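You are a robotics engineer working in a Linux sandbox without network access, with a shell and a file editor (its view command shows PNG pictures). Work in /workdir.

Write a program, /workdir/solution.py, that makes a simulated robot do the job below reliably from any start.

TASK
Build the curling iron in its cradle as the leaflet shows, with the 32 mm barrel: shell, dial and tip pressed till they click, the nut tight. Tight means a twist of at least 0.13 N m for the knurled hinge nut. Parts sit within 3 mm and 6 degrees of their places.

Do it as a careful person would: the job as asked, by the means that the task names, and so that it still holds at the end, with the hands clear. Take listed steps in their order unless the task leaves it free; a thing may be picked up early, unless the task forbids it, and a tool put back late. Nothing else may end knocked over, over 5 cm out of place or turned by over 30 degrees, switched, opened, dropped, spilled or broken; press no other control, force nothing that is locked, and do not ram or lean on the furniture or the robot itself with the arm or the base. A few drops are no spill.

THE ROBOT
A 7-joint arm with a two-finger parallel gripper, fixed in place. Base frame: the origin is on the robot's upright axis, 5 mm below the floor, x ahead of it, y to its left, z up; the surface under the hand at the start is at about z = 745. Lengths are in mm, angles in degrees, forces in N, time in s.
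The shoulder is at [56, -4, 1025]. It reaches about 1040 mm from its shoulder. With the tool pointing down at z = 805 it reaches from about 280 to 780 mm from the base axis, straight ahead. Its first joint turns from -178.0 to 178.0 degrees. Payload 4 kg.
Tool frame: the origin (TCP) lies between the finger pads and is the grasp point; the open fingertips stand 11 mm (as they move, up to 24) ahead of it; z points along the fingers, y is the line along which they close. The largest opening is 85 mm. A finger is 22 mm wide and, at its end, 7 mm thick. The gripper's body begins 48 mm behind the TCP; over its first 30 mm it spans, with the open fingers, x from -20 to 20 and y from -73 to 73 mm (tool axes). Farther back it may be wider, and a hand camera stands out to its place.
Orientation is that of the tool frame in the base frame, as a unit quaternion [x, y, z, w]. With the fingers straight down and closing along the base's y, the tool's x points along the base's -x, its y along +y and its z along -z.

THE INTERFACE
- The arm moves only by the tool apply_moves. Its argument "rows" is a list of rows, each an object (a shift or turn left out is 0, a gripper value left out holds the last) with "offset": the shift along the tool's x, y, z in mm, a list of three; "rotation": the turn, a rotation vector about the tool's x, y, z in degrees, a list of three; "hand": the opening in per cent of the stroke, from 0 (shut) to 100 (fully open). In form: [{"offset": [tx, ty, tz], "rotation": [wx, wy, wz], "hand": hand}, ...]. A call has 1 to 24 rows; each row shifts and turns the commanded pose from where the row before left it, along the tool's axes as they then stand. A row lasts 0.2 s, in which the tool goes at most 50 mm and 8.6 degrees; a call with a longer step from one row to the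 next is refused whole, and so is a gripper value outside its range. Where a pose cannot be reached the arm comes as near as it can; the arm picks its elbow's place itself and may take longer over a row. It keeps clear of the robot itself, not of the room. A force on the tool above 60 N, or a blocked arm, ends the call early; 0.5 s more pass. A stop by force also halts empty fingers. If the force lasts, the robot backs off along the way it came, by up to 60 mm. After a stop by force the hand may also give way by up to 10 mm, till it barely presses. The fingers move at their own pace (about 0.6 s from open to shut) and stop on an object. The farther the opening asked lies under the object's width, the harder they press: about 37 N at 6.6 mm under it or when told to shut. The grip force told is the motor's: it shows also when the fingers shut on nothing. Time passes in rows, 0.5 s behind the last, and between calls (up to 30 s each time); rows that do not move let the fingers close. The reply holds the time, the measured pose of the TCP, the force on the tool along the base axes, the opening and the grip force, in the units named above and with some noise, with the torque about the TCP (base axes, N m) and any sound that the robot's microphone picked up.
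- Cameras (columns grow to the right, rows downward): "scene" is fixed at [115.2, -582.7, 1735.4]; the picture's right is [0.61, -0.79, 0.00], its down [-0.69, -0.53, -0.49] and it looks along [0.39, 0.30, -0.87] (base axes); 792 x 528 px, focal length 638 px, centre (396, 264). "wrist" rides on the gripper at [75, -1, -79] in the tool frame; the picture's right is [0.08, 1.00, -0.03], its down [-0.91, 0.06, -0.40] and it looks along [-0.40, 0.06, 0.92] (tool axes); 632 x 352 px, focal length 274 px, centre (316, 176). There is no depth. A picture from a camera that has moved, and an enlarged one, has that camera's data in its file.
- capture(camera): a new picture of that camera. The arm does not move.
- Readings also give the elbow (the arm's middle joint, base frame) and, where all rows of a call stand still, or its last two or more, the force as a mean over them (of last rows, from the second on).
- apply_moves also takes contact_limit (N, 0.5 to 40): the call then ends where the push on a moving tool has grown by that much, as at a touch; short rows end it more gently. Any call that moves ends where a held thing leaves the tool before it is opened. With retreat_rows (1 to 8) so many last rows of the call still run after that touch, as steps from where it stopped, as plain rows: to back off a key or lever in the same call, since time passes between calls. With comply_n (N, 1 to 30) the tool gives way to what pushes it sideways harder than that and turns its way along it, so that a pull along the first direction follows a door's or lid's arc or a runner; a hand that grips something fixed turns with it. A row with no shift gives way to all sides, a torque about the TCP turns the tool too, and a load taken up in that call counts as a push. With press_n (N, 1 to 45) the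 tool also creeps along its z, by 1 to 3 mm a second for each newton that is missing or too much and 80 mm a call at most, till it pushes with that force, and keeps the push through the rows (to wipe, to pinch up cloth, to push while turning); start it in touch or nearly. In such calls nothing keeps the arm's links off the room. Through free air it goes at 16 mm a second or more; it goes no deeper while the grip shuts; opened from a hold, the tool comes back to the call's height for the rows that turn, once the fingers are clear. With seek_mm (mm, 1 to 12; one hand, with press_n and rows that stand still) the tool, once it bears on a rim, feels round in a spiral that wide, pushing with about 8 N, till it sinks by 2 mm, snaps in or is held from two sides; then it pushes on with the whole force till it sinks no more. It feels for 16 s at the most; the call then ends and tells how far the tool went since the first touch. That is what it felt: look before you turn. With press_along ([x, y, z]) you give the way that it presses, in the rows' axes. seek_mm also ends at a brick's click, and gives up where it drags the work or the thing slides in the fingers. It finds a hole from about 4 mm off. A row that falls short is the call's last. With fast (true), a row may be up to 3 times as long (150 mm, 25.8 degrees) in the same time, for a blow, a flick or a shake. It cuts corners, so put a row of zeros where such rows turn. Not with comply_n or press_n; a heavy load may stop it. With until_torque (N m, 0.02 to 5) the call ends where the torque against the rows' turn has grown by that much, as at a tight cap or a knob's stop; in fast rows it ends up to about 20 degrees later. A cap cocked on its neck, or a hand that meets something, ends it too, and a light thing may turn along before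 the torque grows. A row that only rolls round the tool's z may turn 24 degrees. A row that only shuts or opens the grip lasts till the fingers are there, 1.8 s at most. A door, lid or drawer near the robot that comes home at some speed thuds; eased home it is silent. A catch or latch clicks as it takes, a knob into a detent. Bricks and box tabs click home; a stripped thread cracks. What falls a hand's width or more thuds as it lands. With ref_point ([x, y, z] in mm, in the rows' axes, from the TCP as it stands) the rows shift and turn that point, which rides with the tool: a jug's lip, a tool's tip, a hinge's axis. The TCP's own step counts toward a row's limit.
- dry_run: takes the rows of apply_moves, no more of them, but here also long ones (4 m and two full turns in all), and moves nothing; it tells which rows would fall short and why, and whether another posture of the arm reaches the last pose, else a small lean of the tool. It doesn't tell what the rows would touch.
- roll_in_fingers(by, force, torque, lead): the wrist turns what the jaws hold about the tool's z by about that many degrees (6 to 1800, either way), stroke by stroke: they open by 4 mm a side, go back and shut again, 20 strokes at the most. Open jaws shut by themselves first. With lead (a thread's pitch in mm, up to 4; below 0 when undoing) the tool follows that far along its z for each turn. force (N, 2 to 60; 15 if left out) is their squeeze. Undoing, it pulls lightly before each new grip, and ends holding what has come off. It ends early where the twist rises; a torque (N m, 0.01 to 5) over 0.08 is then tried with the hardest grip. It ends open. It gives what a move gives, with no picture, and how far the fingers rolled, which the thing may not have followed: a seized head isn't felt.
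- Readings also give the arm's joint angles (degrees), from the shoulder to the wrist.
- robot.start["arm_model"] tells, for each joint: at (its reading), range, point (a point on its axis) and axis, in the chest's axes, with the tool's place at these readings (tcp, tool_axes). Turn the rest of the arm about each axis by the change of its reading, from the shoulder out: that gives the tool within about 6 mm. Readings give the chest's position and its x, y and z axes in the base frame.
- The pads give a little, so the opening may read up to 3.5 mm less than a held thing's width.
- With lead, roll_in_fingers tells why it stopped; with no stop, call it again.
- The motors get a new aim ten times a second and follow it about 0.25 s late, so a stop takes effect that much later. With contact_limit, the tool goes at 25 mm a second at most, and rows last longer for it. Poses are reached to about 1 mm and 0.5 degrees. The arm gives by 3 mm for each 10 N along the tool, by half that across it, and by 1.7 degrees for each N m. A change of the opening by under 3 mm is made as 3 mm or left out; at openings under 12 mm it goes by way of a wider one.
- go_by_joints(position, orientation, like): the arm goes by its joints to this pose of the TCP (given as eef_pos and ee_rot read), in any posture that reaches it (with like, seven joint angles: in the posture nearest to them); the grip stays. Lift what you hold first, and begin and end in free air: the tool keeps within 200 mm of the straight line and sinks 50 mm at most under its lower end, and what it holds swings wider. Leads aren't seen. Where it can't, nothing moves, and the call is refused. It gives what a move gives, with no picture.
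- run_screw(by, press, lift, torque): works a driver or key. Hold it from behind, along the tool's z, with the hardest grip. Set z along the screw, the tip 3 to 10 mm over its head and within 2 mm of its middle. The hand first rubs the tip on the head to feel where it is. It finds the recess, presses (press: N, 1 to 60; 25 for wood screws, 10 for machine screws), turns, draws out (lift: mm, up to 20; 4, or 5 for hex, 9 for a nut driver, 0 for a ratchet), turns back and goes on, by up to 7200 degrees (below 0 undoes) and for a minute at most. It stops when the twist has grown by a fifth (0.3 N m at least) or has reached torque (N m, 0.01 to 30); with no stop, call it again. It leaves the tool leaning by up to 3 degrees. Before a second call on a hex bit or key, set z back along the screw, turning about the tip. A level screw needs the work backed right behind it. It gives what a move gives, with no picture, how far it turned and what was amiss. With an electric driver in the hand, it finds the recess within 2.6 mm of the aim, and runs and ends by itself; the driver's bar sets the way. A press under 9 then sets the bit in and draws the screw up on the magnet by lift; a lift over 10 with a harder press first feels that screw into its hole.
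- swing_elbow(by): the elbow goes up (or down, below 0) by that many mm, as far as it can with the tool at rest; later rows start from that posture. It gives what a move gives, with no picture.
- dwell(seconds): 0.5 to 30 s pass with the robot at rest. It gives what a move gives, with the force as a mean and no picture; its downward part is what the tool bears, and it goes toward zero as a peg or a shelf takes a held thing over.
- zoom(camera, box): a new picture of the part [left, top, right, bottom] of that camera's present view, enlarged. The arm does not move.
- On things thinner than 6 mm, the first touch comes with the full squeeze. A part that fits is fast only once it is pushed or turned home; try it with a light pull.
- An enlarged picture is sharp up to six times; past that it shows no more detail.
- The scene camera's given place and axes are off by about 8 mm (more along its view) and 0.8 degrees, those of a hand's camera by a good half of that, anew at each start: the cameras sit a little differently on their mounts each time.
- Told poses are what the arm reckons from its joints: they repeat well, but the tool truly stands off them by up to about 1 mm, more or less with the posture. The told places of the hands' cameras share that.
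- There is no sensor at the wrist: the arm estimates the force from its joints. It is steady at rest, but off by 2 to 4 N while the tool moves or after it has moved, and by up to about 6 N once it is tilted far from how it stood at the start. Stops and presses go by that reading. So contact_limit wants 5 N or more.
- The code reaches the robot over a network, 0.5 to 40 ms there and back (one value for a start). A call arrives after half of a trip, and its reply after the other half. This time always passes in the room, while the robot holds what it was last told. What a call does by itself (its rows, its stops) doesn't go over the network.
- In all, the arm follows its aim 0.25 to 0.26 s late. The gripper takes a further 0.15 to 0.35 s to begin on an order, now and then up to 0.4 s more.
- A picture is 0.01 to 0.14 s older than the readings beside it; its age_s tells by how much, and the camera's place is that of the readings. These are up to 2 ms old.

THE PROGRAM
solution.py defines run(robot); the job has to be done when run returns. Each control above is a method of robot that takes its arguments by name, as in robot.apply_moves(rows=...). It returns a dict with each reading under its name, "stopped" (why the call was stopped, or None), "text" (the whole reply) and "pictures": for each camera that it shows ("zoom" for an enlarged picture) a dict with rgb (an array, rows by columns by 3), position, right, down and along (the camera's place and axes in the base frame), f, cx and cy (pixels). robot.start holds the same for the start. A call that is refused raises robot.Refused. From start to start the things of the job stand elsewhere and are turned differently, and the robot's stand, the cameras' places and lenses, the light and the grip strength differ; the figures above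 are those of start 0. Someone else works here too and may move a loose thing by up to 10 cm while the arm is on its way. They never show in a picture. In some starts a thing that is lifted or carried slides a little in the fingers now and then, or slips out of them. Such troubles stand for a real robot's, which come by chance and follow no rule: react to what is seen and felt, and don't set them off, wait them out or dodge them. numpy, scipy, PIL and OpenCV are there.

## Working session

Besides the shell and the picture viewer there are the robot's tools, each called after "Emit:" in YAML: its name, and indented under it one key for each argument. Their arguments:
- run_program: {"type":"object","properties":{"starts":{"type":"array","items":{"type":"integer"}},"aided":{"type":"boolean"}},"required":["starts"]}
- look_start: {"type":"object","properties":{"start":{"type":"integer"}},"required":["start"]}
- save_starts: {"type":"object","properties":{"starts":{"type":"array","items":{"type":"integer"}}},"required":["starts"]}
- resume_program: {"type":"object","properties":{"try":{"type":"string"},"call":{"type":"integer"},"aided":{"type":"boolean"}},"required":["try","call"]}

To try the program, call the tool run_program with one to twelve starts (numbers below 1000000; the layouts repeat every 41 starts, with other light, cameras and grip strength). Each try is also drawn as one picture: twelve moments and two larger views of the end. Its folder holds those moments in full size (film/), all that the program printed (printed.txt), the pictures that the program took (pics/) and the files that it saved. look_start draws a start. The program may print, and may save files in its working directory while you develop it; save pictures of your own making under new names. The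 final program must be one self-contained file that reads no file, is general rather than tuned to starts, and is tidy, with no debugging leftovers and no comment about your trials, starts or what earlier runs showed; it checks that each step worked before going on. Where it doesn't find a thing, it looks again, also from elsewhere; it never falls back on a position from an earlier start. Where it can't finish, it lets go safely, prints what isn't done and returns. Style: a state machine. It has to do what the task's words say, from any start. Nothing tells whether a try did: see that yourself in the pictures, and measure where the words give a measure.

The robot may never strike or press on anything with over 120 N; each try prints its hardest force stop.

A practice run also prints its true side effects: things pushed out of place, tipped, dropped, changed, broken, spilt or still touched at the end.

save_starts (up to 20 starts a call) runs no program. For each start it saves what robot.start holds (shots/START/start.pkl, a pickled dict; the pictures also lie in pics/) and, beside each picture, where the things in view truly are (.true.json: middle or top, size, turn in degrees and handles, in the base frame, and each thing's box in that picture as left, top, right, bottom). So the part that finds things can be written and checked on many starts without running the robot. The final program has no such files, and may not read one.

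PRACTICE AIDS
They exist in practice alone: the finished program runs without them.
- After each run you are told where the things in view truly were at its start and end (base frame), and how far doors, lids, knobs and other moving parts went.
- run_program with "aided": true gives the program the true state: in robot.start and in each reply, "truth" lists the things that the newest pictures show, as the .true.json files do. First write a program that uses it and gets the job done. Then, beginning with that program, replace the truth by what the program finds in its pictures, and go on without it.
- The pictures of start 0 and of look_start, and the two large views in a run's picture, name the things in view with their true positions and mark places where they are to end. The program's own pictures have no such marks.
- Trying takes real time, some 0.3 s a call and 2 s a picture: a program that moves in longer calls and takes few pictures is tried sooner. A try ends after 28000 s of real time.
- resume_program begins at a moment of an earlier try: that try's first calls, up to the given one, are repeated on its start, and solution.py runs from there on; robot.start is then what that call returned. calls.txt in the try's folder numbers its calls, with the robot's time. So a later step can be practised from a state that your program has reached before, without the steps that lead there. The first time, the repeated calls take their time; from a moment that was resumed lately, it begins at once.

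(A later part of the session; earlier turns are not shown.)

```bash
cd /workdir && cat src/parts.py src/arm.py src/plan.py
```

```text
# A grip: where the fingertips go in the part's frame, the width there, and the headings that the camera may have.
Grip = namedtuple('Grip', 'point width yaws')
ALONG, ANY = (0, 180), tuple(sorted(range(0, 360, 15), key=lambda yaw: abs((yaw + 90) % 180 - 90)))


@dataclass(eq=False)
class Thing:
    name: str
    shape: Shape
    colours: list = ()      # (colour, point) that it shows from above
    sure: float = .76       # the share of its edges that a close picture meets at least
    round: bool = False
    flips: tuple = (0,)     # turns at which it looks much the same from afar
    margin: float = 0       # room to keep from it beyond the usual


@dataclass(eq=False)
class Part(Thing):
    host: Thing = None      # what it goes onto
    seat: tuple = ()        # its place in the host's frame
    peg: Shape = None       # the piece of the host to aim by, where the rest is hidden
    play: tuple = (.8, .8, 0, 0, 0, .3)     # how far the host may have shifted and turned
    way: tuple = (0, 0, -1)     # the direction in which it goes to its seat
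    entry: float = 12       # this far short of the seat it is still clear of everything
    rest: float = 0         # this far short of the seat the fastening takes over
    fastening: str = 'release'
    forces: tuple = (12, 20, 30, 40)    # the pushes that are tried till it clicks
    top: tuple = ()         # where the shut fingers may press it down
    sag: tuple = (0, 0)     # how far it may roll and pitch in the fingers
    grips: tuple = ()       # grips with which it can be put in
    handles: tuple = ()     # further grips, only to bring it to a better place


def spots(colour, a, b, n):
    return [(colour, p) for p in np.linspace(a, b, n)]


def cross(colour, radius, z):
    return spots(colour, (-radius, 0, z), (radius, 0, z), 2) + spots(colour, (0, -radius, z), (0, radius, z), 2)


def barrel_looks(radius, collar):
    return barrel_shape(radius), (spots(BRASS, (-135, -8, 1.7 * radius), (-30, 8, 1.7 * radius), 5)
                                  + spots(collar, (-18.5, -7, 2 * radius), (-18.5, 7, 2 * radius), 5))


SHIFT = (1, 1, 0, 0, 0, 0)
CRADLE = Thing('cradle', cradle_shape(), spots(GREY, (-160, -25, 8), (190, -25, 8), 6))
LEAFLET = Thing('leaflet', leaflet_shape(), margin=10, colours=(
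    spots(BLACK, (120, -68, 50), (180, -68, 50), 4) + spots(BLACK, (-30, -66, 55), (15, -72, 43), 4)))
COLUMN = Thing('robot', Shape().lathe((0, 0, 0), Z, [(0, 75), (400, 75)]), margin=10)
THIN_BARREL = Thing('25 mm barrel', *barrel_looks(12.5, BLUE))
THICK_BARREL = Thing('38 mm barrel', *barrel_looks(19, GREEN))

LOWER = Part('lower shell', lower_shell_shape(), spots(BLACK, (-95, 0, 8), (80, 0, 8), 8), flips=ALONG,
             host=CRADLE, seat=(84.5, 0, 16.8), play=(), entry=17, top=(0, 0, 8.35), sag=(0, .5),
             grips=[Grip((x, 0, 3), 36, ALONG) for x in (-8, -25, 10, -42)],
             handles=[Grip((-102.35, 0, 20), 6, ANY), Grip((35, 0, 3), 36, ALONG)])
BARREL = Part('32 mm barrel', *barrel_looks(16, RED),
              host=LOWER, seat=(-102.35, 0, .4), entry=48, top=(-30, 0, 32.5), sag=(0, .5),
              grips=[Grip((3, 0, 14), 21.8, (180,))], handles=[Grip((-60, 0, 5), 32, ALONG)])
BOARD = Part('board', board_shape(),
             spots(GREEN, (-42, 0, 2), (42, 0, 2), 2) + spots(BLUE, (-30, -5, 16), (-30, 5, 16), 2) + [(BLACK, (2, 0, 18))],
             host=LOWER, seat=(-.5, 0, 8.35), entry=13, top=(1.6, 0, 18.8), sag=(0, .5),
             grips=[Grip((1.6, 0, 10.5), 17.4, ALONG)], handles=[Grip((-29.6, 0, 21), 6, ANY)])
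SWIVEL = Part('swivel', swivel_shape(), spots(GREY, (-5, 0, 17), (35, 0, 17), 4), flips=(0, 90, 180, 270),
              host=LOWER, seat=(69.5, 0, 8.35), entry=13, top=(-6, 0, 17.6),
              grips=[Grip((0, 0, 10.2), 23.1, ALONG)],
              handles=[Grip((0, 0, 3), 23.1, (0, 180, 25, -25, 155, 205)), Grip((15.3, 0, 3), 51.3, (90, 270))])
BUTTON = Part('button', button_shape(), spots(RED, (0, 0, 6), (0, 0, 18), 2), round=True,
              host=BOARD, seat=(30.5, 0, 12.1), entry=11, rest=7, fastening='twist', top=(0, 0, 19),
              grips=[Grip((0, 0, 8), 11.8, ANY)])
UPPER = Part('upper shell', upper_shell_shape(), spots(BLACK, (-75, 9, 16), (75, 9, 16), 8), flips=ALONG,
             host=LOWER, seat=(0, 0, 17.4), play=(), entry=31, rest=1.6, fastening='press', top=(2, 0, 17),
             grips=[Grip((x, 0, 2.5), 35.6, ALONG) for x in (0, -15, 15, -30)],
             handles=[Grip((0, 0, 2.5), 35.6, (15, -15, 165, 195, 30, -30, 150, 210))])
DIAL = Part('dial', dial_shape(), cross(GREY, 7, 12), round=True,
            host=BOARD, seat=(-29.6, 0, 26.3), peg=dial_shaft(Shape(.7)), play=SHIFT,
            entry=13, rest=3, fastening='press', top=(0, 0, 14),
            grips=[Grip((0, 0, 2.5), 21.5, ANY)])
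CLAMP = Part('clamp', clamp_shape(),
             spots(BLACK, (90, -44, 14), (175, -44, 14), 6) + spots(BRASS, (-130, 14, 14), (-30, 14, 14), 3), sure=.7,
             host=LOWER, seat=(-102.35, 0, 13), peg=stud(Shape(.7)), play=SHIFT,
             entry=34, rest=14, fastening='lay', sag=(.5, .5),
             grips=[Grip((62, -44, 2), 5.4, (180,))],
             handles=[Grip((62, -44, 2), 5.4, (0,)), Grip((100, -44, 2), 17, ALONG)])
NUT = Part('nut', nut_shape(), cross(BRASS, 7, 12), round=True,
           host=LOWER, seat=(-102.35, 0, 38.6), peg=stud(Shape(.7)), play=SHIFT,
           entry=14, rest=7, fastening='screw',
           grips=[Grip((0, 0, 4.5), 21.5, ANY)])
TIP = Part('tip', tip_shape(), cross(BLACK, 8, 20), flips=tuple(range(0, 360, 45)),
           host=BARREL, seat=(-156.2, 0, .75), play=(.8, .5, 0, 0, 0, 2.5), way=(1, 0, 0),
           entry=15, rest=3, fastening='press', forces=(10, 15, 20, 25),
           grips=[Grip((0, 0, 6), 31.5, (0,))],
           handles=[Grip((0, 0, 6), 31.5, (180,)), Grip((0, 0, 6), 25.8, (90, 270))])

STEPS = [LOWER, BARREL, BOARD, SWIVEL, BUTTON, UPPER, DIAL, CLAMP, NUT, TIP]
PLAINEST_FIRST = [BARREL, THICK_BARREL, THIN_BARREL, BOARD, CLAMP, LOWER, UPPER, BUTTON, NUT, TIP, DIAL, SWIVEL]


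# ---------------------------------------------------------------- the arm

class Trouble(Exception):
    """A step didn't go as it should."""


class Kinematics:
    """The arm's joints, to tell beforehand which poses it reaches with its elbow up."""

    def __init__(self, start):
        model = start['arm_model']
        chest = pose(start['chest position'], np.array(start['chest axes']).T)
        self.at, self.range = np.array(model['at']), np.array(model['range'])
        self.points = apply(chest, model['point'])
        self.axes = np.array(model['axis']) @ chest[:3, :3].T
        self.axes /= norm(self.axes)[:, None]
        self.tool = chest @ pose(model['tcp'], Rotation.from_matrix(np.array(model['tool_axes']).T).as_matrix())
        self.column = self.points[0] * (1, 1, 0)
        self.wrist = (self.tool[:3, 3] - self.points[5]) @ self.tool[:3, 2]

    def forward(self, joints):
        T, points, axes = np.eye(4), [], []
        for point, axis, angle in zip(self.points, self.axes, joints - self.at):
            points.append(apply(T, point))
            axes.append(T[:3, :3] @ axis)
            R = rot(axis * angle)
            T = T @ pose(point - R @ point, R)
        return T @ self.tool, np.array(points), np.array(axes)

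    def joints(self, T):
        """Joint angles for this pose with room to spare, or None."""
        _, azimuth, _, spin, _, _ = self.polar(T)
        q, ease = np.array([azimuth, 35, 0, 70, 0, 75, spin]), np.array([1, 1, .2, 1, 1, 1, 1])
        for _ in range(40):
            F, points, axes = self.forward(q)
            error = np.r_[T[:3, 3] - F[:3, 3], 5 * rotvec(T[:3, :3] @ F[:3, :3].T)]
            if norm(error) < .2:
                spare = np.minimum(q - self.range[:, 0], self.range[:, 1] - q)
                return q if spare.min() > 4 and spare[6] > 20 and q[3] > 22 else None
            J = np.vstack([np.cross(axes, F[:3, 3] - points).T, 286 * axes.T])
            step = ease * (J.T @ np.linalg.solve((J * ease) @ J.T + 25 * np.eye(6), error))
            q = q + np.degrees(step) * min(1, .4 / abs(step).max())
        return None

    def polar(self, T):
        """A pose as the wrist's radius and azimuth, the TCP's height, and the hand's spin and two leans."""
        wrist = T[:3, 3] - self.wrist * T[:3, 2] - self.column
        R = rot(-heading(wrist) * Z) @ T[:3, :3] @ rot(180 * X)
        lean = np.cross(Z, R[:, 2])
        lean *= np.degrees(np.arctan2(norm(lean), R[2, 2])) / max(norm(lean), 1e-9)
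        return np.array([norm(wrist[:2]), heading(wrist), T[2, 3], heading(rot(-lean) @ R[:, 0]), *lean[:2]])

    def from_polar(self, c):
        radius, azimuth, height, spin, *lean = c
        R = rot(azimuth * Z) @ rot((*lean, 0)) @ rot(spin * Z) @ rot(180 * X)
        position = self.column + radius * rot(azimuth * Z)[:, 0] + self.wrist * R[:, 2]
        return pose((*position[:2], height), R)

    def arc(self, A, B):
        """Poses from A to B, a row apart, round the robot's column and within the last joint's range."""
        a, b = self.polar(A), self.polar(B)
        radius, azimuth, height, spin, *lean = b - a
        way = norm([radius, np.radians(azimuth) * (max(a[0], b[0]) + 100), height]) + 5 * norm(lean)
        turn = abs(azimuth + spin) + norm(lean)
        n = max(1, int(np.ceil(way / 44)), int(np.ceil(turn / 8)))
        return [self.from_polar(a + (b - a) * (i + 1) / n) for i in range(n)]


class Arm:
    """The robot's controls in the base frame. `aim` is the pose that the arm was last told."""

    def __init__(self, robot):
        self.robot, self.heard = robot, ''
        self._read(robot.start)
        self.aim = self.pose
        self.kinematics = Kinematics(robot.start)
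        picture = robot.start['pictures']['wrist']
        self.lens = dict(picture, rgb=np.zeros_like(picture['rgb']))
        self.mount, self.camera_fix = inv(self.pose) @ camera_of(picture), np.eye(4)

    def _read(self, reply):
        self.reply, self.at_rest = reply, False
        self.pose = pose(reply['eef_pos'], Rotation.from_quat(reply['ee_rot']).as_matrix())

    def call(self, name, **arguments):
        reply = getattr(self.robot, name)(**arguments)
        if name not in ('capture', 'zoom'):
            self._read(reply)
            self.heard += reply['text']
        return reply

    def rest(self):
        if not self.at_rest:
            self.call('dwell', seconds=.6)
            self.at_rest = True

    @property
    def gap(self):
        return self.reply['finger_gap']

    def follow(self, poses, **options):
        """Pass through these poses, a row each. Tells whether the arm came to the end without a touch."""
        for i in range(0, len(poses), 24):
            path = [self.aim, *poses[i:i + 24]]
            steps = [change(A, B) for A, B in zip(path, path[1:])]
            rows = [{'offset': d[:3].tolist(), 'rotation': d[3:].tolist()} for d in steps]
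            reply = self.call('apply_moves', rows=rows, **options)
            if 'as much as was asked' in (reply['stopped'] or ''):
                self.aim = self._stopped_at(path)
                return False
            if reply['stopped'] or 'out of reach' in reply['text']:
                self.aim = self.pose
                raise Trouble(reply['stopped'] or 'out of reach')
            self.aim = path[-1]
        off = change(self.aim, self.pose)
        if 'contact_limit' not in options:
            self.aim = moved(self.aim, self.aim, off * (.5 if norm(off[:3]) < 1.2 else .9))
        return True

    def _stopped_at(self, path):
        """Where a stop leaves the aim: on a straight path, as far along it as the tool got."""
        start, way = path[0][:3, 3], path[-1][:3, 3] - path[0][:3, 3]
        if norm(change(path[0], path[-1])[3:]) > 1 or norm(way) < .1:
            return self.pose
        return pose(start + way * ((self.pose[:3, 3] - start) @ way) / (way @ way), path[-1][:3, :3])

    def line(self, T, step=44, **options):
        d = change(self.aim, T)
        n = max(1, int(np.ceil(norm(d[:3]) / step)), int(np.ceil(norm(d[3:]) / 8)))
        return self.follow([moved(self.aim, self.aim, d * (i + 1) / n) for i in range(n)], **options)

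    def settle(self, T, way):
        """Go to a pose, and take up what the readings show it to be off across the way."""
        for tolerance in (.25, .3, .35, .4, .5):
            self.line(T)
            if norm(np.cross(way, (T - self.pose)[:3, 3])) < tolerance:
                break

    def push(self, direction, force):
        """Push till the force is reached, and ease off there."""
        return not self.line(pose(direction * (12 + .6 * force)) @ self.aim, step=1.6, contact_limit=force)

    def raise_elbow(self):
        if abs(self.reply['joint angles'][2]) > 28:
            self.call('swing_elbow', by=300)

    def jump(self, T):
        """Go to a pose by the joints, into the posture with the elbow up."""
        self.call('go_by_joints', position=T[:3, 3].tolist(), like=self.kinematics.joints(T).tolist(),
                  orientation=Rotation.from_matrix(T[:3, :3]).as_quat().tolist())
        self.aim = T

    def open(self, gap):
        self.call('apply_moves', rows=[{'hand': min(100, gap / .85)}])

    def shut(self):
        self.open(0)

    def view(self, T):
        """The empty picture that the hand's camera would have at this pose of the tool."""
        camera = T @ self.mount
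        axes = dict(zip(('right', 'down', 'along', 'position'), camera[:3].T))
        return Shot(dict(self.lens, **axes), self.camera_fix, [(hand_shape(round(self.gap)), T)])

    def shot(self, box=None):
        """A picture of the hand's camera, whole or of a box in it. Its data tell the tool's pose best."""
        self.rest()
        if box is None:
            picture = self.call('capture', camera='wrist')['pictures']['wrist']
        else:
            picture = self.call('zoom', camera='wrist', box=[int(b) for b in box])['pictures']['zoom']
        self.pose = camera_of(picture) @ inv(self.mount)
        return Shot(picture, self.camera_fix, [(hand_shape(round(self.gap)), self.pose)])

    def shots(self, points, margin=6, most=3):
        """Enlarged pictures that together show these points, as far as they are in view."""
        view = self.view(self.pose)
        points = np.vstack([points + margin * k * axis for axis in (X, Y) for k in (-1, 1)])
        uv = view.project(points)
        uv = uv[(uv > -20).all(1) & (uv < view.size + 20).all(1)]
        if not len(uv):
            return []
        uv = np.clip(uv, 0, view.size)
        long_side = np.argmax(np.ptp(uv, axis=0) / view.size)
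        count = int(np.clip(np.ceil(2.6 * np.ptp(uv[:, long_side]) / view.size[long_side]), 1, most))
        cuts = np.linspace(uv[:, long_side].min(), uv[:, long_side].max(), count + 1)
        shots = []
        for lo, hi in zip(cuts, cuts[1:]):
            part = uv[(uv[:, long_side] > lo - 8) & (uv[:, long_side] < hi + 8)]
            if len(part):
                size = view.size * np.clip((np.ptp(part, axis=0) / view.size).max(), .2, 1)
                corner = np.clip((part.min(0) + part.max(0) - size) / 2, 0, view.size - size)
                shots.append(self.shot([*corner, *(corner + size)]))
        return shots


# ---------------------------------------------------------------- planning

Grasp = namedtuple('Grasp', 'tool width opening final')     # the tool's pose is in the part's frame


def backed(T, distance):
    """A tool pose drawn back along the fingers."""
    return T @ flat(z=-distance)


def tool_at(grip, yaw, pitch, roll, opening):
    """The tool's pose with the pads at the grip's point and no corner of a fingertip below it."""
    T = down((*grip.point[:2], 0), yaw, pitch, roll) @ flat(z=10 - fingertips(grip.width))
    corners = list(product((-11, 11), (-opening / 2 - 7, opening / 2 + 7), [fingertips(grip.width)]))
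    return raised(T, grip.point[2] - apply(T, corners)[:, 2].min())


@lru_cache(None)
def grasps_of(part):
    """All ways to take a part, with their cost, the best first."""
    options = []
    for rank, grip in enumerate([*part.grips, *part.handles]):
        leans = product((0, 10, 20, 30, 40, 50, -10, -20), (0, -6, 6))
        for (turn, yaw), (pitch, roll), spare in product(enumerate(grip.yaws), leans, (14, 8)):
            askew = 0 if grip.yaws is ANY else abs((yaw + 45) % 90 - 45)
            opening = min(85, round(grip.width + spare + 1.1 * askew))
            final = rank < len(part.grips) and not pitch and not roll
            cost = (4 * rank + .2 * turn + (14 - spare) + 60 * (not final)
                    + max(pitch, -2 * pitch) + 3 * abs(roll) + askew)
            options.append((cost, Grasp(tool_at(grip, yaw, pitch, roll, opening), grip.width, opening, final)))
    return sorted(options, key=lambda option: option[0])


class Bench:
    """Where the things stand, and where there is room between them."""

    def __init__(self, kinematics):
        self.kinematics = kinematics
        self.table = 740.
        self.at = {COLUMN: pose(kinematics.column + self.table * Z)}
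        self.covered = []

    def note(self, thing, T):
        """Record a thing that was found on the table, which tells also that the table reaches there."""
        self.at[thing] = T
        self.covered += list(apply(T, thing.shape.hull)[:, :2])

    def others(self, *skip):
        return [(thing.shape, T) for thing, T in self.at.items() if thing not in skip]

    def room(self, shape, T, *skip):
        """How far a shape at this pose is from the nearest thing, at least."""
        room = 60.
        mine = apply(T, shape.hull)
        for thing, K in self.at.items():
            local, hull = apply(inv(K), mine), thing.shape.hull
            apart = np.maximum(local.min(0) - hull.max(0), hull.min(0) - local.max(0)).max()
            if thing not in skip and apart - thing.margin < room:
                room = min(room, shape.distance(apply(inv(T) @ K, thing.shape.cloud)).min() - thing.margin,
                           thing.shape.distance(apply(inv(K) @ T, shape.cloud)).min() - thing.margin)
        return room

    def reaches(self, *poses):
        """Whether the arm gets to all these poses with its forearm clear of the leaflet."""
        for T in poses:
            joints = self.kinematics.joints(T)
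            if joints is None:
                return False
            points = self.kinematics.forward(joints)[1]
            forearm = np.linspace(points[3], points[5], 8)
            if LEAFLET in self.at and LEAFLET.shape.distance(apply(inv(self.at[LEAFLET]), forearm)).min() < 75:
                return False
        return True

    def grasp(self, part, T, limit=np.inf, failed=()):
        """The best way to take a part at this pose, or None."""
        best, elsewhere = None, self.at.get(part)
        self.at[part] = T
        for cost, grasp in grasps_of(part):
            if cost >= limit:
                break
            G, hand = T @ grasp.tool, hand_shape(grasp.opening)
            radius, _, _, spin, _, _ = self.kinematics.polar(G)
            if not 235 < radius < 735 or abs(spin) > 165 or apply(G, hand.hull)[:, 2].min() < self.table + 1:
                continue
            room = min(self.room(hand, backed(G, d)) for d in (0, 15, 35, 60, 90))
            cost += 8 * max(0, 6 - room) + 200 * max(0, 1.5 - room) + 30 * sum(grasp is f for f in failed)
            if (room > -.5 and cost < limit and self.room(hand, raised(G, 80), part) > 3
                    and self.reaches(G, backed(G, 90), raised(G, 90))):
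                best, limit = grasp, cost
        self.at.pop(part) if elsewhere is None else self.at.update({part: elsewhere})
        return best

    def free_place(self, part, held, tool, opening):
        """A pose on the table, near by, where the held part can be put down and then taken from straight above."""
        now, column = tool @ held, self.kinematics.column
        outline = cv2.convexHull(np.float32(self.covered))
        options = []
        for radius, azimuth, turn in product(range(330, 680, 30), range(-110, 70, 4), range(-120, 121, 30)):
            yaw = heading(now[:, 0]) + azimuth - heading(now[:3, 3] - column) + turn
            T = flat(*(column + radius * rot(azimuth * Z)[:, 0])[:2], self.table, yaw)
            options.append((norm((T - now)[:2, 3]) + abs(turn), T))
        options.sort(key=lambda option: option[0])
        for room, (_, T) in product((30, 12), options):
            G = T @ inv(held)
            if (self.room(part.shape, T) > room and self.room(hand_shape(opening), G) > room / 2
                    and all(cv2.pointPolygonTest(outline, p[:2], False) > 0 for p in apply(T, part.shape.hull))
                    and self.reaches(G, raised(G, 90)) and self.grasp(part, T, limit=15)):
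                return T
        raise Trouble('no free place on the table')

    def route(self, A, B, load):
        """A way from A to B, up, across and down, as low as is safe. The load lists (shape, pose in the tool frame)."""
        k = self.kinematics
        points = np.vstack([apply(T, shape.hull) for shape, T in load])

        def over(T, height):
            return raised(T, max(0, self.table + height - apply(T, points)[:, 2].min()))

        def drawn_in(T, radius, swing):
            _, azimuth, *rest = k.polar(T)
            return k.from_polar([radius, azimuth + swing, *rest])

        def room(S):
            return min(self.room(shape, S @ T) for shape, T in load)

        for swing, height, radius in product((0, -15, 15), (40, 60, 85, 130, 300), (None, 500, 420, 340)):
            stops = [over(A, height), over(B, height)]
            ends = [(max(room(S), 4) - 3, S[:3, 3]) for S in stops]
            if radius:
                stops[1:1] = [drawn_in(T, radius, swing) for T in stops]
            across = [T for P, Q in zip(stops, stops[1:]) for T in k.arc(P, Q)]
            if self.reaches(*stops) and all(room(S) > min(14, *(least + .05 * norm(S[:3, 3] - end) for least, end in ends))
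                                            for S in [stops[0], *across]):
                return k.arc(A, stops[0]) + across + k.arc(stops[-1], B)
        raise Trouble('no free way')
```

```bash
cd /workdir && cat src/job.py
```

```text
# ---------------------------------------------------------------- the job

NUT_TORQUE = .26    # N m; twice what counts as tight, since the arm only estimates it
PATIENCE = 7        # setbacks with one part before the job is given up


class Job:
    """A state machine: each state is a method that returns the next state, or raises Trouble."""

    def __init__(self, robot):
        self.arm = Arm(robot)
        self.bench = Bench(self.arm.kinematics)
        self.todo = list(STEPS)
        self.overview = []      # the newest shots of the whole table
        self.side = 1           # which way round the camera looked for them
        self.grasp = None       # how the part is, or is to be, taken
        self.held = None        # the pose of the held part in the tool frame
        self.goal = None        # the tool's pose at which the part is gripped, or is in its seat
        self.last_seen = self.arm.pose      # where to begin looking for a part that is gone
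        self.failed = []        # grasps that went wrong
        self.setbacks = 0

    @property
    def part(self):
        return self.todo[0]

    def run(self):
        state = self.find_cradle
        while state:
            try:
                state = state()
            except (Trouble, self.arm.robot.Refused) as trouble:
                print(f'{state.__name__}: {trouble}')
                self.setbacks += 1
                state = None if state == self.finish else self.recover if self.setbacks < PATIENCE + 3 else self.finish
        print('Not done: ' + ', '.join(part.name for part in self.todo) if self.todo else 'The curling iron is built.')

    # ------------------------------------------------------------ moving and looking

    def load(self):
        """What rides with the tool, as (shape, pose in the tool frame)."""
        hand = [(hand_shape(round(self.arm.gap)), np.eye(4))]
        return hand if self.held is None else hand + [(self.part.shape, self.held)]

    def travel(self, T):
        self.arm.follow(self.bench.route(self.arm.aim, T, self.load()))
        self.arm.raise_elbow()

    def behind(self, shots, thing):
        """These shots, with all that may hide the thing in them."""
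        hand, *held = [(shape, self.arm.pose @ T) for shape, T in self.load()]
        for shot in shots:
            shot.hiders = [hand] + (held if thing in self.bench.at else []) + self.bench.others(thing, COLUMN)
        return shots

    def close_ups(self, thing, T, margin=6, piece=None):
        return self.behind(self.arm.shots(apply(T, (piece or thing.shape).cloud), margin), thing)

    def overlook(self, radius, azimuth):
        """A picture from high above, with the camera looking sideways."""
        self.travel(self.arm.kinematics.from_polar((radius, azimuth, self.bench.table + 380, 90 * self.side, 0, 0)))
        return self.arm.shot()

    def survey(self):
        """Pictures of the whole table, from the other side each time."""
        self.side = -self.side
        self.arm.shut()
        self.overview = [self.overlook(560, azimuth + 8 * self.side) for azimuth in range(65, -101, -15)]

    def chart(self, shots, corner=(-180, -1020), size=(1224, 1728)):
        for shot in shots:
            shot.cam = shot.told @ self.arm.camera_fix
            shot.hiders[1:] = [(LEAFLET.shape, self.bench.at[LEAFLET])] if LEAFLET in self.bench.at else []
        return Chart(shots, self.bench.table, corner, size)

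    def locate(self, thing, chart):
        """Look at the likeliest places of a thing in enlarged pictures, and note where it is."""
        self.bench.at.pop(thing, None)
        best = Fit(None, thing.sure - .2, None)
        for T in chart.candidates(thing, self.bench.others())[:3]:
            cloud = apply(T, thing.shape.cloud)
            views = [s for s in chart.shots if s.shows(cloud).any()]
            if views and best.share < thing.sure:
                view = max(views, key=lambda s: s.shows(cloud, 10).mean() / norm(s.cam[:3, 3] - cloud.mean(0)) ** .5)
                self.travel(view.hiders[0][1])
                fit = match(self.close_ups(thing, T, 35 if len(thing.flips) > 1 else 10), thing, T)
                best = fit if fit.share > best.share else best
        if best.pose is not None:
            self.bench.note(thing, best.pose)
        return best.pose is not None

    def sight(self, part):
        """Measure a part that lies where it was last seen. Tells whether it does."""
        T = self.bench.at[part]
        shots = self.close_ups(part, T)
        fit = match(shots, part, T, flips=(0,))
        if fit.share > part.sure:
            self.bench.at[part] = by_pointer(shots[0], fit.pose) if part is DIAL else fit.pose
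        return fit.share > part.sure

    def sight_cradle(self):
        """Measure the cradle from this posture of the arm, and with it all that is built so far."""
        at = self.bench.at
        fit = refine(self.behind([self.arm.shot()], CRADLE), CRADLE.shape, at[CRADLE], (.7, .7, .5, 0, 0, .1))
        shift = fit.pose @ inv(at[CRADLE])
        for thing in [CRADLE, *STEPS[:len(STEPS) - len(self.todo)]]:
            at[thing] = shift @ at[thing]

    def sight_host(self):
        """Measure what the held part goes onto."""
        part, T = self.part, self.bench.at[self.part.host]
        shape = part.peg or part.host.shape
        shots = self.close_ups(part.host, T, piece=part.peg)
        fit = refine(shots, shape, search(shots, shape, T, part.play), part.play)
        if fit.share > .7:
            self.bench.at[part.host] = fit.pose

    def sight_held(self):
        """Measure the part in the fingers. Tells how far it has slid there, as six numbers in the tool frame."""
        part = self.part
        shots, tool = self.close_ups(part, self.arm.pose @ self.held), self.arm.pose
        for shot in shots:
            shot.cam = shots[-1].cam
        T, pads, (roll, pitch), spin = tool @ self.held, tool @ flat(z=18), part.sag, .2 * (not part.round)
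        fit = refine(shots, part.shape, T, (1, .3, 0, roll, pitch, spin), pads)
        T = search(shots, part.shape, T, (6, 0, 6, 24 * roll, 6, 0), pads)
        loose = refine(shots, part.shape, T, (3, .3, 3, 6 * roll, 3, spin), pads, widths=(2, 1.2, .6, .3))
        slid = change(tool @ self.held, loose.pose, pads)
        if loose.share > fit.share + .05 and (norm(slid[:3]) > 1.5 or norm(slid[3:]) > 2.5):
            fit = loose
        else:
            slid = np.zeros(6)
        if fit.share < .5:
            raise Trouble(f'the {part.name} does not lie in the fingers as it should')
        self.held = inv(tool) @ (by_pointer(shots[0], fit.pose) if part is DIAL else fit.pose)
        return slid

    def sight_built(self, part):
        """Measure a part that is put in, from two sides. Tells whether it sits in its seat."""
        at = self.bench.at
        outward = np.sign(at[CRADLE][:3, 1] @ (at[CRADLE][:3, 3] - self.arm.kinematics.column))
        middle = apply(inv(at[CRADLE]) @ self.seat(part), part.shape.cloud)[:, 0].mean()
        shots = []
        for x, y in ((-50, -62), (50, -12)):
            self.travel(at[CRADLE] @ down((middle + x, y * outward, 130), 90 * outward))
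            if not shots:
                self.sight_cradle()
            shots += self.close_ups(part, self.seat(part))
        seat, turn = self.seat(part), 250 / norm(part.shape.hull).max()
        starts = [seat, search(shots, part.shape, seat, (3, 3, 6, 0, turn, 0))]
        fit = max((refine(shots, part.shape, T, (3, 3, 3, 1, 3, 2 * (not part.round))) for T in starts),
                  key=lambda fit: fit.share)
        off = apply(fit.pose, part.shape.hull) - apply(seat, part.shape.hull)
        sits = fit.share > part.sure and abs(off[:, 2]).max() < 2 and norm(off.mean(0)) < 2.5
        at[part] = moved(seat, seat, change(seat, fit.pose) * (1, 1, 0, 0, 0, 1)) if sits else fit.pose
        return sits

    def press_down(self, part, force):
        """Press on a part that is put in, with the shut fingers."""
        arm = self.arm
        arm.shut()
        above = raised(self.seat(part) @ down(part.top, 180), fingertips(0) + 14)
        self.travel(above)
        arm.line(raised(above, -18), step=1.6, contact_limit=6)
        if force > 6:
            arm.push(-Z, force)
        arm.line(raised(above, 30), step=9)

    def make_sit(self, part):
        """Look at a part that is put in, and press it down where it stands proud. Tells whether it sits."""
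        for force in (6, 6) if part is SWIVEL else (15, 35):
            if self.sight_built(part):
                return True
            if not part.top or norm(change(self.seat(part), self.bench.at[part])[:2]) > 3:
                return False
            self.press_down(part, force)
        return self.sight_built(part)

    def seat(self, part):
        return self.bench.at[part.host] @ pose(part.seat)

    def aim_at_seat(self):
        """Set the goal; a part that is the same all round goes in with the camera toward the barrel's end."""
        seat = self.seat(self.part)
        if self.part in (BUTTON, NUT):
            seat = seat @ flat(yaw=180 - heading(inv(self.held)[:, 0]))
        self.goal = seat @ inv(self.held)

    @property
    def way(self):
        return self.bench.at[self.part.host][:3, :3] @ self.part.way

    def short_of_goal(self, distance):
        return pose(-distance * self.way) @ self.goal

    @property
    def missing(self):
        """How far the held part still is from its seat."""
        return (self.goal - self.arm.pose)[:3, 3] @ self.way

    @property
    def astray(self):
        """How far the tool is to the side of its way to the goal."""
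        return (self.arm.pose - self.short_of_goal(self.missing))[:3, 3]

    @property
    def clicked(self):
        return 'snap' in self.arm.heard

    # ------------------------------------------------------------ states

    def find_cradle(self):
        arm, bench, k = self.arm, self.bench, self.arm.kinematics
        arm.line(raised(arm.aim, bench.table + 350 - arm.aim[2, 3]))
        arm.jump(k.from_polar((470, -20, bench.table + 350, -30, 0, 0)))
        self.survey()
        bench.at.pop(LEAFLET, None)
        chart = self.chart(self.overview, (100, -900), (900, 1260))
        for thing in (CRADLE, LEAFLET):
            found = chart.candidates(thing, bench.others(thing))
            if not found:
                raise Trouble(f'the {thing.name} is not in sight')
            bench.at[thing] = found[0]
        T = search(self.overview, CRADLE.shape, bench.at[CRADLE], (8, 8, 12, 0, 0, 1.5))
        bench.at[CRADLE] = refine(self.overview, CRADLE.shape, T, (9, 9, 9, 0, 0, 2), widths=(3, 2, 1)).pose
        return self.calibrate_camera

    def calibrate_camera(self):
        arm, bench = self.arm, self.bench
        middle = apply(bench.at[CRADLE], (30, -25, 130))
        azimuth = heading(middle - arm.kinematics.column)
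        arm.open(85)
        shots = []
        for spin, pitch in ((-145, 0), (-90, 22), (-90, -22), (-30, 0), (30, 0), (90, 22), (90, -22), (145, 0)):
            self.travel(down(middle, azimuth + spin, pitch))
            shots.append(arm.shot())
        T, fix, share = calibrate(shots, CRADLE.shape, bench.at[CRADLE], arm.camera_fix)
        if share < .6:
            raise Trouble('the cradle is not where it seemed to be')
        arm.camera_fix, bench.table = fix, T[2, 3]
        bench.note(CRADLE, T)
        arm.shut()
        return self.take_stock

    def take_stock(self):
        bench = self.bench
        T = bench.at.pop(LEAFLET)
        found = self.chart(self.overview, T[:2, 3] - 300, (600, 600)).candidates(LEAFLET, count=2)
        bench.note(LEAFLET, found[0] if found else T)
        for again in (False, True):
            missing = [thing for thing in PLAINEST_FIRST if thing not in bench.at]
            if missing:
                if again:
                    self.survey()
                chart = self.chart(self.overview)
                for thing in missing:
                    self.locate(thing, chart)
        return self.approach

    def look_for_part(self):
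        """Look round the place where the part was last, then over the whole table."""
        last = self.last_seen
        radius, azimuth, *_ = self.arm.kinematics.polar(down(last[:3, 3], 0))
        self.arm.shut()
        shots = [self.overlook(np.clip(radius, 350, 560), azimuth + turn * self.side) for turn in (-10, 5, 20)]
        if not self.locate(self.part, self.chart(shots, last[:2, 3] - 300, (600, 600))):
            self.survey()
            if not self.locate(self.part, self.chart(self.overview)):
                raise Trouble(f'the {self.part.name} is not in sight')
        return self.approach

    def approach(self):
        arm, bench, part = self.arm, self.bench, self.part
        if part not in bench.at:
            return self.look_for_part
        self.grasp = bench.grasp(part, bench.at[part], failed=self.failed)
        if not self.grasp:
            raise Trouble(f'the {part.name} cannot be reached')
        arm.open(self.grasp.opening)
        tool = bench.at[part] @ self.grasp.tool
        self.travel(backed(tool, 90))
        for distance in (90, 35):
            arm.line(backed(tool, distance), **({} if distance == 90 else {'contact_limit': 12}))
            before = bench.at[part]
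            if not self.sight(part):
                self.last_seen = bench.at.pop(part)
                arm.line(backed(tool, 90))
                raise Trouble(f'the {part.name} is no longer where it was')
            after = bench.at[part]
            tool = (pose((after - before)[:3, 3]) if part.round else after @ inv(before)) @ tool
        self.goal = tool
        return self.take

    def take(self):
        arm, part, grasp = self.arm, self.part, self.grasp
        arm.settle(backed(self.goal, 30), self.goal[:3, 2])
        free = arm.line(self.goal, contact_limit=10) or norm((self.goal - arm.pose)[:3, 3]) < 2
        if free:
            arm.shut()
        if not free or not -3 < arm.gap - grasp.width < (2 if grasp.final else 15):
            self.failed.append(grasp)
            arm.open(grasp.opening)
            arm.line(backed(self.goal, 60))
            raise Trouble(f'the fingers did not get hold of the {part.name}')
        T = self.bench.at.pop(part)
        off = change(arm.pose, self.goal)
        self.held = pose(off[:3] * (1, 0, 1)) @ inv(self.goal) @ T
        arm.line(raised(arm.aim, 25), step=13)
        return self.carry if grasp.final and self.sits_well(self.sight_held()) else self.set_down

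    def sits_well(self, slid):
        """Whether a part that slid so far in the fingers can still be put in."""
        return not slid.any() or self.part is not NUT and norm(slid[:3]) < 4 and norm(slid[3:]) < 6

    def set_down(self):
        """Put the part on a free place of the table, to take it afresh."""
        arm, bench, part = self.arm, self.bench, self.part
        T = bench.free_place(part, self.held, arm.aim, self.grasp.opening)
        tool = T @ inv(self.held)
        self.travel(raised(tool, 20))
        arm.line(raised(tool, -3), step=3, contact_limit=7)
        arm.open(self.grasp.opening)
        bench.at[part], self.held = T, None
        arm.line(raised(arm.aim, 60), step=20)
        return self.inspect if self.setbacks < PATIENCE else self.finish

    def carry(self):
        self.aim_at_seat()
        self.travel(raised(self.short_of_goal(self.part.entry), 18))
        if not self.sits_well(self.sight_held()):
            raise Trouble(f'the {self.part.name} slid in the fingers')
        self.sight_cradle()
        if self.part.play:
            self.sight_host()
        self.aim_at_seat()
        return self.insert

    def insert(self):
        """Ease the part in; where it bears on a rim, lift it and try again a little to the side."""
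        arm, part = self.arm, self.part
        sides = np.array(across(self.way))
        grid = np.array(list(product(np.arange(-2.4, 2.5, .2), repeat=2))) @ sides
        chance, clear = np.exp(-norm(grid) / .6), part.entry
        arm.heard = ''
        for _ in range(16):
            arm.settle(pose(grid[chance.argmax()]) @ self.short_of_goal(clear), self.way)
            arm.line(pose((clear + 4 - part.rest) * self.way) @ arm.aim, step=1.2, contact_limit=6)
            if part.rest + .8 < self.missing < 5:
                arm.push(self.way, 11)
            if self.missing < part.rest + 1.6:
                return getattr(self, part.fastening)
            chance *= 1 - .9 * np.exp(-(norm(grid - self.astray) / .5) ** 4)
            clear = self.missing + 2.5
            arm.line(pose(-2.5 * self.way) @ arm.aim)
        arm.line(self.short_of_goal(part.entry + 3), step=5)
        raise Trouble(f'the {part.name} does not go in')

    def twist(self):
        """Work the button down its tight pin, turning it to and fro."""
        arm, pin = self.arm, self.goal @ self.held
        for _ in range(14):
            start, before, advance = arm.aim, self.missing, 1.5 * self.way - .5 * self.astray
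            turns = enumerate((8, 16, 8, 0, -8, -16, -8, 0), 1)
            path = [pose(advance * i / 8) @ moved(start, pin, (0, 0, 0, 0, 0, turn)) for i, turn in turns]
            if not arm.follow(path, contact_limit=40) or self.missing < -.8 or before - .15 < self.missing < .3:
                break
        return self.release

    def press(self):
        for force in self.part.forces:
            if not self.clicked:
                self.arm.push(self.way, force)
        if self.part is not TIP:
            return self.release
        if not self.clicked:
            self.arm.line(self.short_of_goal(TIP.entry + 3), step=3)
            raise Trouble('the tip does not click')
        return self.straighten

    def straighten(self):
        """Swing the barrel, which the nut drags along a little, back into line by its tip."""
        at = self.bench.at
        aside = (inv(at[CRADLE]) @ self.arm.pose @ self.held)[1, 3]
        swing = moved(np.eye(4), at[BARREL], (0, 0, 0, 0, 0, np.degrees(aside / -TIP.seat[0])))
        self.arm.line(swing @ self.arm.pose, step=1)
        self.goal, at[BARREL] = swing @ self.goal, swing @ at[BARREL]
        return self.release

    def lay(self):
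        """Lower the clamp. It rolls in the fingers unfelt if its ring has caught on the stud, so look first."""
        self.sight_held()
        ring = apply(self.goal @ self.held, (0, 0, 0)) - self.seat(CLAMP)[:3, 3]
        if ring[2] > 2.8:
            self.arm.line(raised(self.arm.aim, 25), step=5)
            raise Trouble('the ring of the clamp missed the stud')
        self.arm.line(pose((self.missing + 2) * self.way) @ self.arm.aim, step=1.2, contact_limit=6)
        return self.release

    def screw(self):
        """Turn the nut till a fresh grip with the full twist moves it no farther."""
        arm = self.arm
        for _ in range(9):
            reply = arm.call('roll_in_fingers', by=1800, force=20, torque=NUT_TORQUE, lead=1)
            arm.aim = arm.pose
            if 'torque asked for' in (reply['stopped'] or '') and reply['fingers rolled'] < 10:
                return self.release
        self.let_go()
        raise Trouble('the nut does not get tight')

    def let_go(self):
        arm = self.arm
        arm.line(arm.pose, step=3)
        arm.open(self.grasp.width + 8)
        self.bench.at[self.part], self.held = self.goal @ self.held, None
        arm.line(raised(arm.aim, 25), step=9)
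        arm.line(raised(arm.aim, 35))

    def release(self):
        self.let_go()
        return self.check

    def check(self):
        """See that the part sits, or has clicked; if not, press it down from above."""
        part = self.part
        self.arm.shut()
        if part.fastening == 'press':
            for force in (30, 40):
                if not self.clicked:
                    self.press_down(part, force)
            self.sight_built(part)
            if not self.clicked:
                raise Trouble(f'the {part.name} does not click')
        elif not self.make_sit(part):
            raise Trouble(f'the {part.name} does not sit as it should')
        self.todo.pop(0)
        self.setbacks = 0
        return self.inspect

    def inspect(self):
        """Before the shell is closed, and at the end, see that earlier parts have not shifted."""
        for part in (UPPER, BARREL, CLAMP, SWIVEL, TIP) if not self.todo else (BOARD, SWIVEL) * (self.part is UPPER):
            if not self.make_sit(part):
                print(f'The {part.name} has shifted.')
        return self.approach if self.todo else self.finish

    def recover(self):
        """After trouble: put down what is held, and look afresh."""
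        arm = self.arm
        if self.held is not None:
            arm.rest()
            if arm.gap > self.grasp.width - 3:
                return self.set_down
            self.held, self.last_seen = None, arm.pose @ self.held
        if self.setbacks >= PATIENCE:
            return self.finish
        if not self.bench.covered:
            return self.find_cradle
        return self.approach

    def finish(self):
        arm = self.arm
        radius, azimuth, _, spin, _, _ = arm.kinematics.polar(arm.aim)
        self.travel(arm.kinematics.from_polar((420, azimuth, self.bench.table + 300, np.clip(spin, -120, 120), 0, 0)))


def run(robot):
    Job(robot).run()
```

```bash
cd /workdir && cat src/dev.py; cat tmp/ed.py tmp/lg.sh tmp/res.py tmp/v.py; ls runs | tail -12; ls runs/033; ls data; df -h /workdir | tail -1
```

```text
# ---- development hooks
import pickle, time, sys, os, traceback
np.set_printoptions(precision=2, suppress=True, linewidth=200)
LOG, LINES, NOW = [], [], {}
def say(*a): LINES.append(' '.join(str(x) for x in a))
_print = print
def print(*a):
    say('!!', *a); _print(NOW['job'].arm.n, NOW['job'].todo[0].name if NOW['job'].todo else '', *a)
def xyy(T): return np.r_[T[:3, 3], Rotation.from_matrix(T[:3, :3]).as_euler('ZYX', degrees=True)]
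_call, _shot = Arm.call, Arm.shot
def call(self, name, **a):
    self.n = getattr(self, 'n', 0) + 1
    r = _call(self, name, **a)
    if r.get('truth'): self.truth = r['truth']
    if name not in ('capture', 'zoom'):
        base = 'clock eef_pos ee_rot ft_force moment finger_gap gripper_force joint elbow chest mean joints stopped truth'.split()
        extra = [l for l in r['text'].split('\n') if l.strip() and l.split(':')[0].split()[0] not in base]
        job = NOW['job']; fine = NOW.get('state') in FINE
        if name != 'swing_elbow' and (extra or r['stopped'] or (fine and 'contact_limit' in a) or a.get('rows', [{}])[0].get('hand') == 0 and NOW.get('state') == 'take'):
            e = ''
            if fine: e = 'err %s' % (job.bench.at[CRADLE][:3, :3].T @ (self.pose - job.goal)[:3, 3])
            say('     ', self.n, name[:5], a.get('contact_limit', ''), e, 'F', r.get('mean force', r['ft_force']), 'gap', r['finger_gap'], (r['stopped'] or '').split(': the force on the tool changed')[0], ' | '.join(extra))
    return r
FINE = ('insert', 'press', 'screw', 'release', 'check', 'lay', 'twist')
def shot(self, box=None):
    s = _shot(self, box)
    self.k = getattr(self, 'k', 0) + 1
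    s.meta = dict(k=self.k, n=self.n, kind='wrist' if box is None else 'zoom', T=self.pose, gap=self.gap, fix=self.camera_fix)
    return s
Arm.call, Arm.shot = call, shot
ALL = [CRADLE, LEAFLET, COLUMN, *PLAINEST_FIRST]
BYSHAPE = {id(t.shape): t for t in ALL}
BYSHAPE.update({id(t.peg): Thing('peg ' + t.name, t.peg) for t in STEPS if t.peg})
def record(tag, shots, thing, T, fit):
    LOG.append(dict(tag=tag, shots=[s.meta for s in shots], name=thing.name, T=fit.pose, T0=T, share=fit.share, part=NOW['job'].todo[0].name if NOW['job'].todo else '', state=NOW['state'],
                    hiders=[(BYSHAPE[id(s)].name, K) for s, K in shots[0].hiders[1:] if id(s) in BYSHAPE] if shots else [], truth=getattr(NOW['job'].arm, 'truth', None)))
    job = NOW['job']; F = T
    if tag == 'sight_held': F = pose(T[:3, 3], job.arm.pose[:3, :3])
    say('   #%d' % (len(LOG) - 1), tag, thing.name, len(shots), '%.2f' % fit.share, change(T, fit.pose, F))
_refine, _match, _calibrate = refine, match, calibrate
def refine(shots, shape, T, *a, **k):
    fit = _refine(shots, shape, T, *a, **k); tag = sys._getframe(1).f_code.co_name
    if tag == '<genexpr>': tag = sys._getframe(2).f_code.co_name
    if tag == 'sight_built': T = NOW['job'].seat(BYSHAPE[id(shape)])
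    if tag == 'sight_held': T = NOW['job'].arm.pose @ NOW['job'].held
    if tag == 'sight_host': T = NOW['job'].bench.at[NOW['job'].part.host]
    if hasattr(Job, tag) and id(shape) in BYSHAPE: record(tag, shots, BYSHAPE[id(shape)], T, fit)
    return fit
def match(shots, thing, T, *a, **k):
    fit = _match(shots, thing, T, *a, **k); tag = sys._getframe(1).f_code.co_name
    if hasattr(Job, tag): record(tag, shots, thing, T, fit)
    return fit
def calibrate(*a):
    r = _calibrate(*a); say('   calib', xyy(r[0])[:4], change(np.eye(4), r[1]), '%.2f' % r[2]); return r
def traced(name):
    inner = getattr(Job, name)
    def state(self):
        NOW['state'] = name; t = time.process_time()
        more = ''
        if name == 'take': more = 'polar %s final %s opening %s width %s' % (self.arm.kinematics.polar(self.goal).round(), self.grasp.final, self.grasp.opening, self.grasp.width)
        say(getattr(self.arm, 'n', 0), 't%.0f cpu%.0f' % (self.arm.reply['clock'], t), name.upper(), self.todo[0].name if self.todo else '', more)
        SNAPS.append(snapshot(self, name))
        return inner(self)
    state.__name__ = name
    setattr(Job, name, state)
SNAPS = []
def snapshot(job, state):
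    d = {k: v for k, v in vars(job).items() if k not in ('arm', 'bench', 'todo', 'overview', 'failed', 'grasp')}
    return pickle.loads(pickle.dumps(dict(n=getattr(job.arm, 'n', 0), state=state, job=d, todo=[p.name for p in job.todo], grasp=job.grasp and tuple(job.grasp), at={t.name: T for t, T in job.bench.at.items()}, table=job.bench.table,
        covered=cv2.convexHull(np.float32(job.bench.covered))[:, 0] if job.bench.covered else [], fix=job.arm.camera_fix, aim=job.arm.aim, mount=job.arm.mount, start=NOW['start'])))
_names = list(vars(Job))
for _n in _names[_names.index('find_cradle'):]:
    if not _n.startswith('_') and _n not in ('sits_well', 'let_go'): traced(_n)
def run(robot):
    S = globals().get('RESUME')
    if S:
        now = robot.start; robot.start = dict(S['start']); robot.start['pictures'] = {'wrist': dict(S['start']['pictures']['wrist'], rgb=np.zeros((352, 632, 3), np.uint8))}
    NOW['start'] = dict(robot.start, truth=None, pictures={'wrist': dict(robot.start['pictures']['wrist'], rgb=None)})
    job = NOW['job'] = Job(robot)
    if S:
        by = {t.name: t for t in ALL}; a = job.arm; a._read(now); a.aim, a.camera_fix, a.n = S['aim'], S['fix'], S['n']
        vars(job).update(S['job']); job.todo = [by[n] for n in S['todo']]; job.grasp = S['grasp'] and Grasp(*S['grasp'])
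        job.bench.at = {by[n]: T for n, T in S['at'].items()}; job.bench.table = S['table']; job.bench.covered = list(S['covered'])
        job.find_cradle = getattr(job, S['state'])
    global PATIENCE; PATIENCE = 3
    try: job.run()
    except Exception: print(traceback.format_exc()[-900:])
    finally:
        _print('cpu %.0f' % time.process_time())
        pickle.dump(LOG, open('log.pkl', 'wb')); pickle.dump(SNAPS, open('snaps.pkl', 'wb')); open('log.txt', 'w').write('\n'.join(LINES) + '\n')
def sub(f,*pairs):
    p='/workdir/src/%s.py'%f if '/' not in f else f
    s=open(p).read()
    for a,b in zip(pairs[::2],pairs[1::2]):
        if isinstance(a,tuple):
            i=s.index(a[0]);j=s.index(a[1],i+1) if a[1] else len(s);s=s[:i]+b+s[j:]
        else:
            assert s.count(a)==1,(s.count(a),a);s=s.replace(a,b)
    open(p,'w').write(s)
#!/bin/sh
# lg.sh RUN_START 'from regex' N
d=$(echo $1 | sed 's/_/_start/'); awk "/$2/{f=1} f" /workdir/runs/$d/log.txt | head -${3:-30} | sed 's/stopped in row/r/; s/apply //; s/  */ /g' | cut -c1-150
# res.py RUN STATE PARTNAME [k] [extra files]: build a solution that resumes there
import sys,pickle,glob,os,base64,zlib
a=sys.argv[1].split('_');d=glob.glob('/workdir/runs/%03d_'%int(a[0])+('start'+a[1] if len(a)>1 else '*'))[0]
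S=[s for s in pickle.load(open(d+'/snaps.pkl','rb')) if s['state']==sys.argv[2] and sys.argv[3] in (s['todo']+['end'])[0]]
rest=sys.argv[4:];k=int(rest.pop(0)) if rest and rest[0].lstrip('-').isdigit() else 0
S=S[k]
open('/workdir/tmp/_res.py','w').write("\nimport base64,zlib\nRESUME = pickle.loads(zlib.decompress(base64.b64decode(%r)))\n"%base64.b64encode(zlib.compress(pickle.dumps(S))))
os.system('/workdir/build.sh dev.py ../tmp/_res.py '+' '.join('../'+r for r in rest));print(os.path.basename(d),S['n'])
# v.py run pattern... [run pattern...]: overlays of logged fits
exec(open('/workdir/tmp/d.py').read())
ims=[]
for a in sys.argv[1:]:
    if re.fullmatch(r'\d\d\d_\d+',a): run=a;L=load_log(run);continue
    if re.fullmatch(r'[\d,]+',a): a='^('+a.replace(',','|')+'):'
    for i,e in enumerate(L):
        key='%d:%s:%s'%(i,e['name'],e['tag'])
        if re.search(a,key):
            for m in e['shots']:
                s=load_shot(run,m);s.hiders+=[(BY[n].shape,K) for n,K in e['hiders']]
                ims.append(label(overlay(s,[(SH[e['name']],e['T'])]),run+' '+key+' %.2f'%e['share']))
print(len(ims));mont(ims[:12],'/workdir/tmp/a.png',3 if len(ims)>4 else 2,gain=False,w=int(os.environ.get('W',0)) or None)
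032_start6
032_start7
032_start8
032_start9
033_start0
033_start1
033_start10
033_start11
033_start5
033_start6
033_start7
033_start8
fix.pkl
survey0.pkl
survey1.pkl
survey10.pkl
survey11.pkl
survey12.pkl
survey13.pkl
survey14.pkl
survey15.pkl
survey16.pkl
survey17.pkl
survey18.pkl
survey19.pkl
survey2.pkl
survey3.pkl
survey4.pkl
survey5.pkl
survey6.pkl
survey7.pkl
survey8.pkl
survey9.pkl
/dev/vda        252G  3.6G   78G   5% /ls: cannot access 'runs/033': No such file or directory
```

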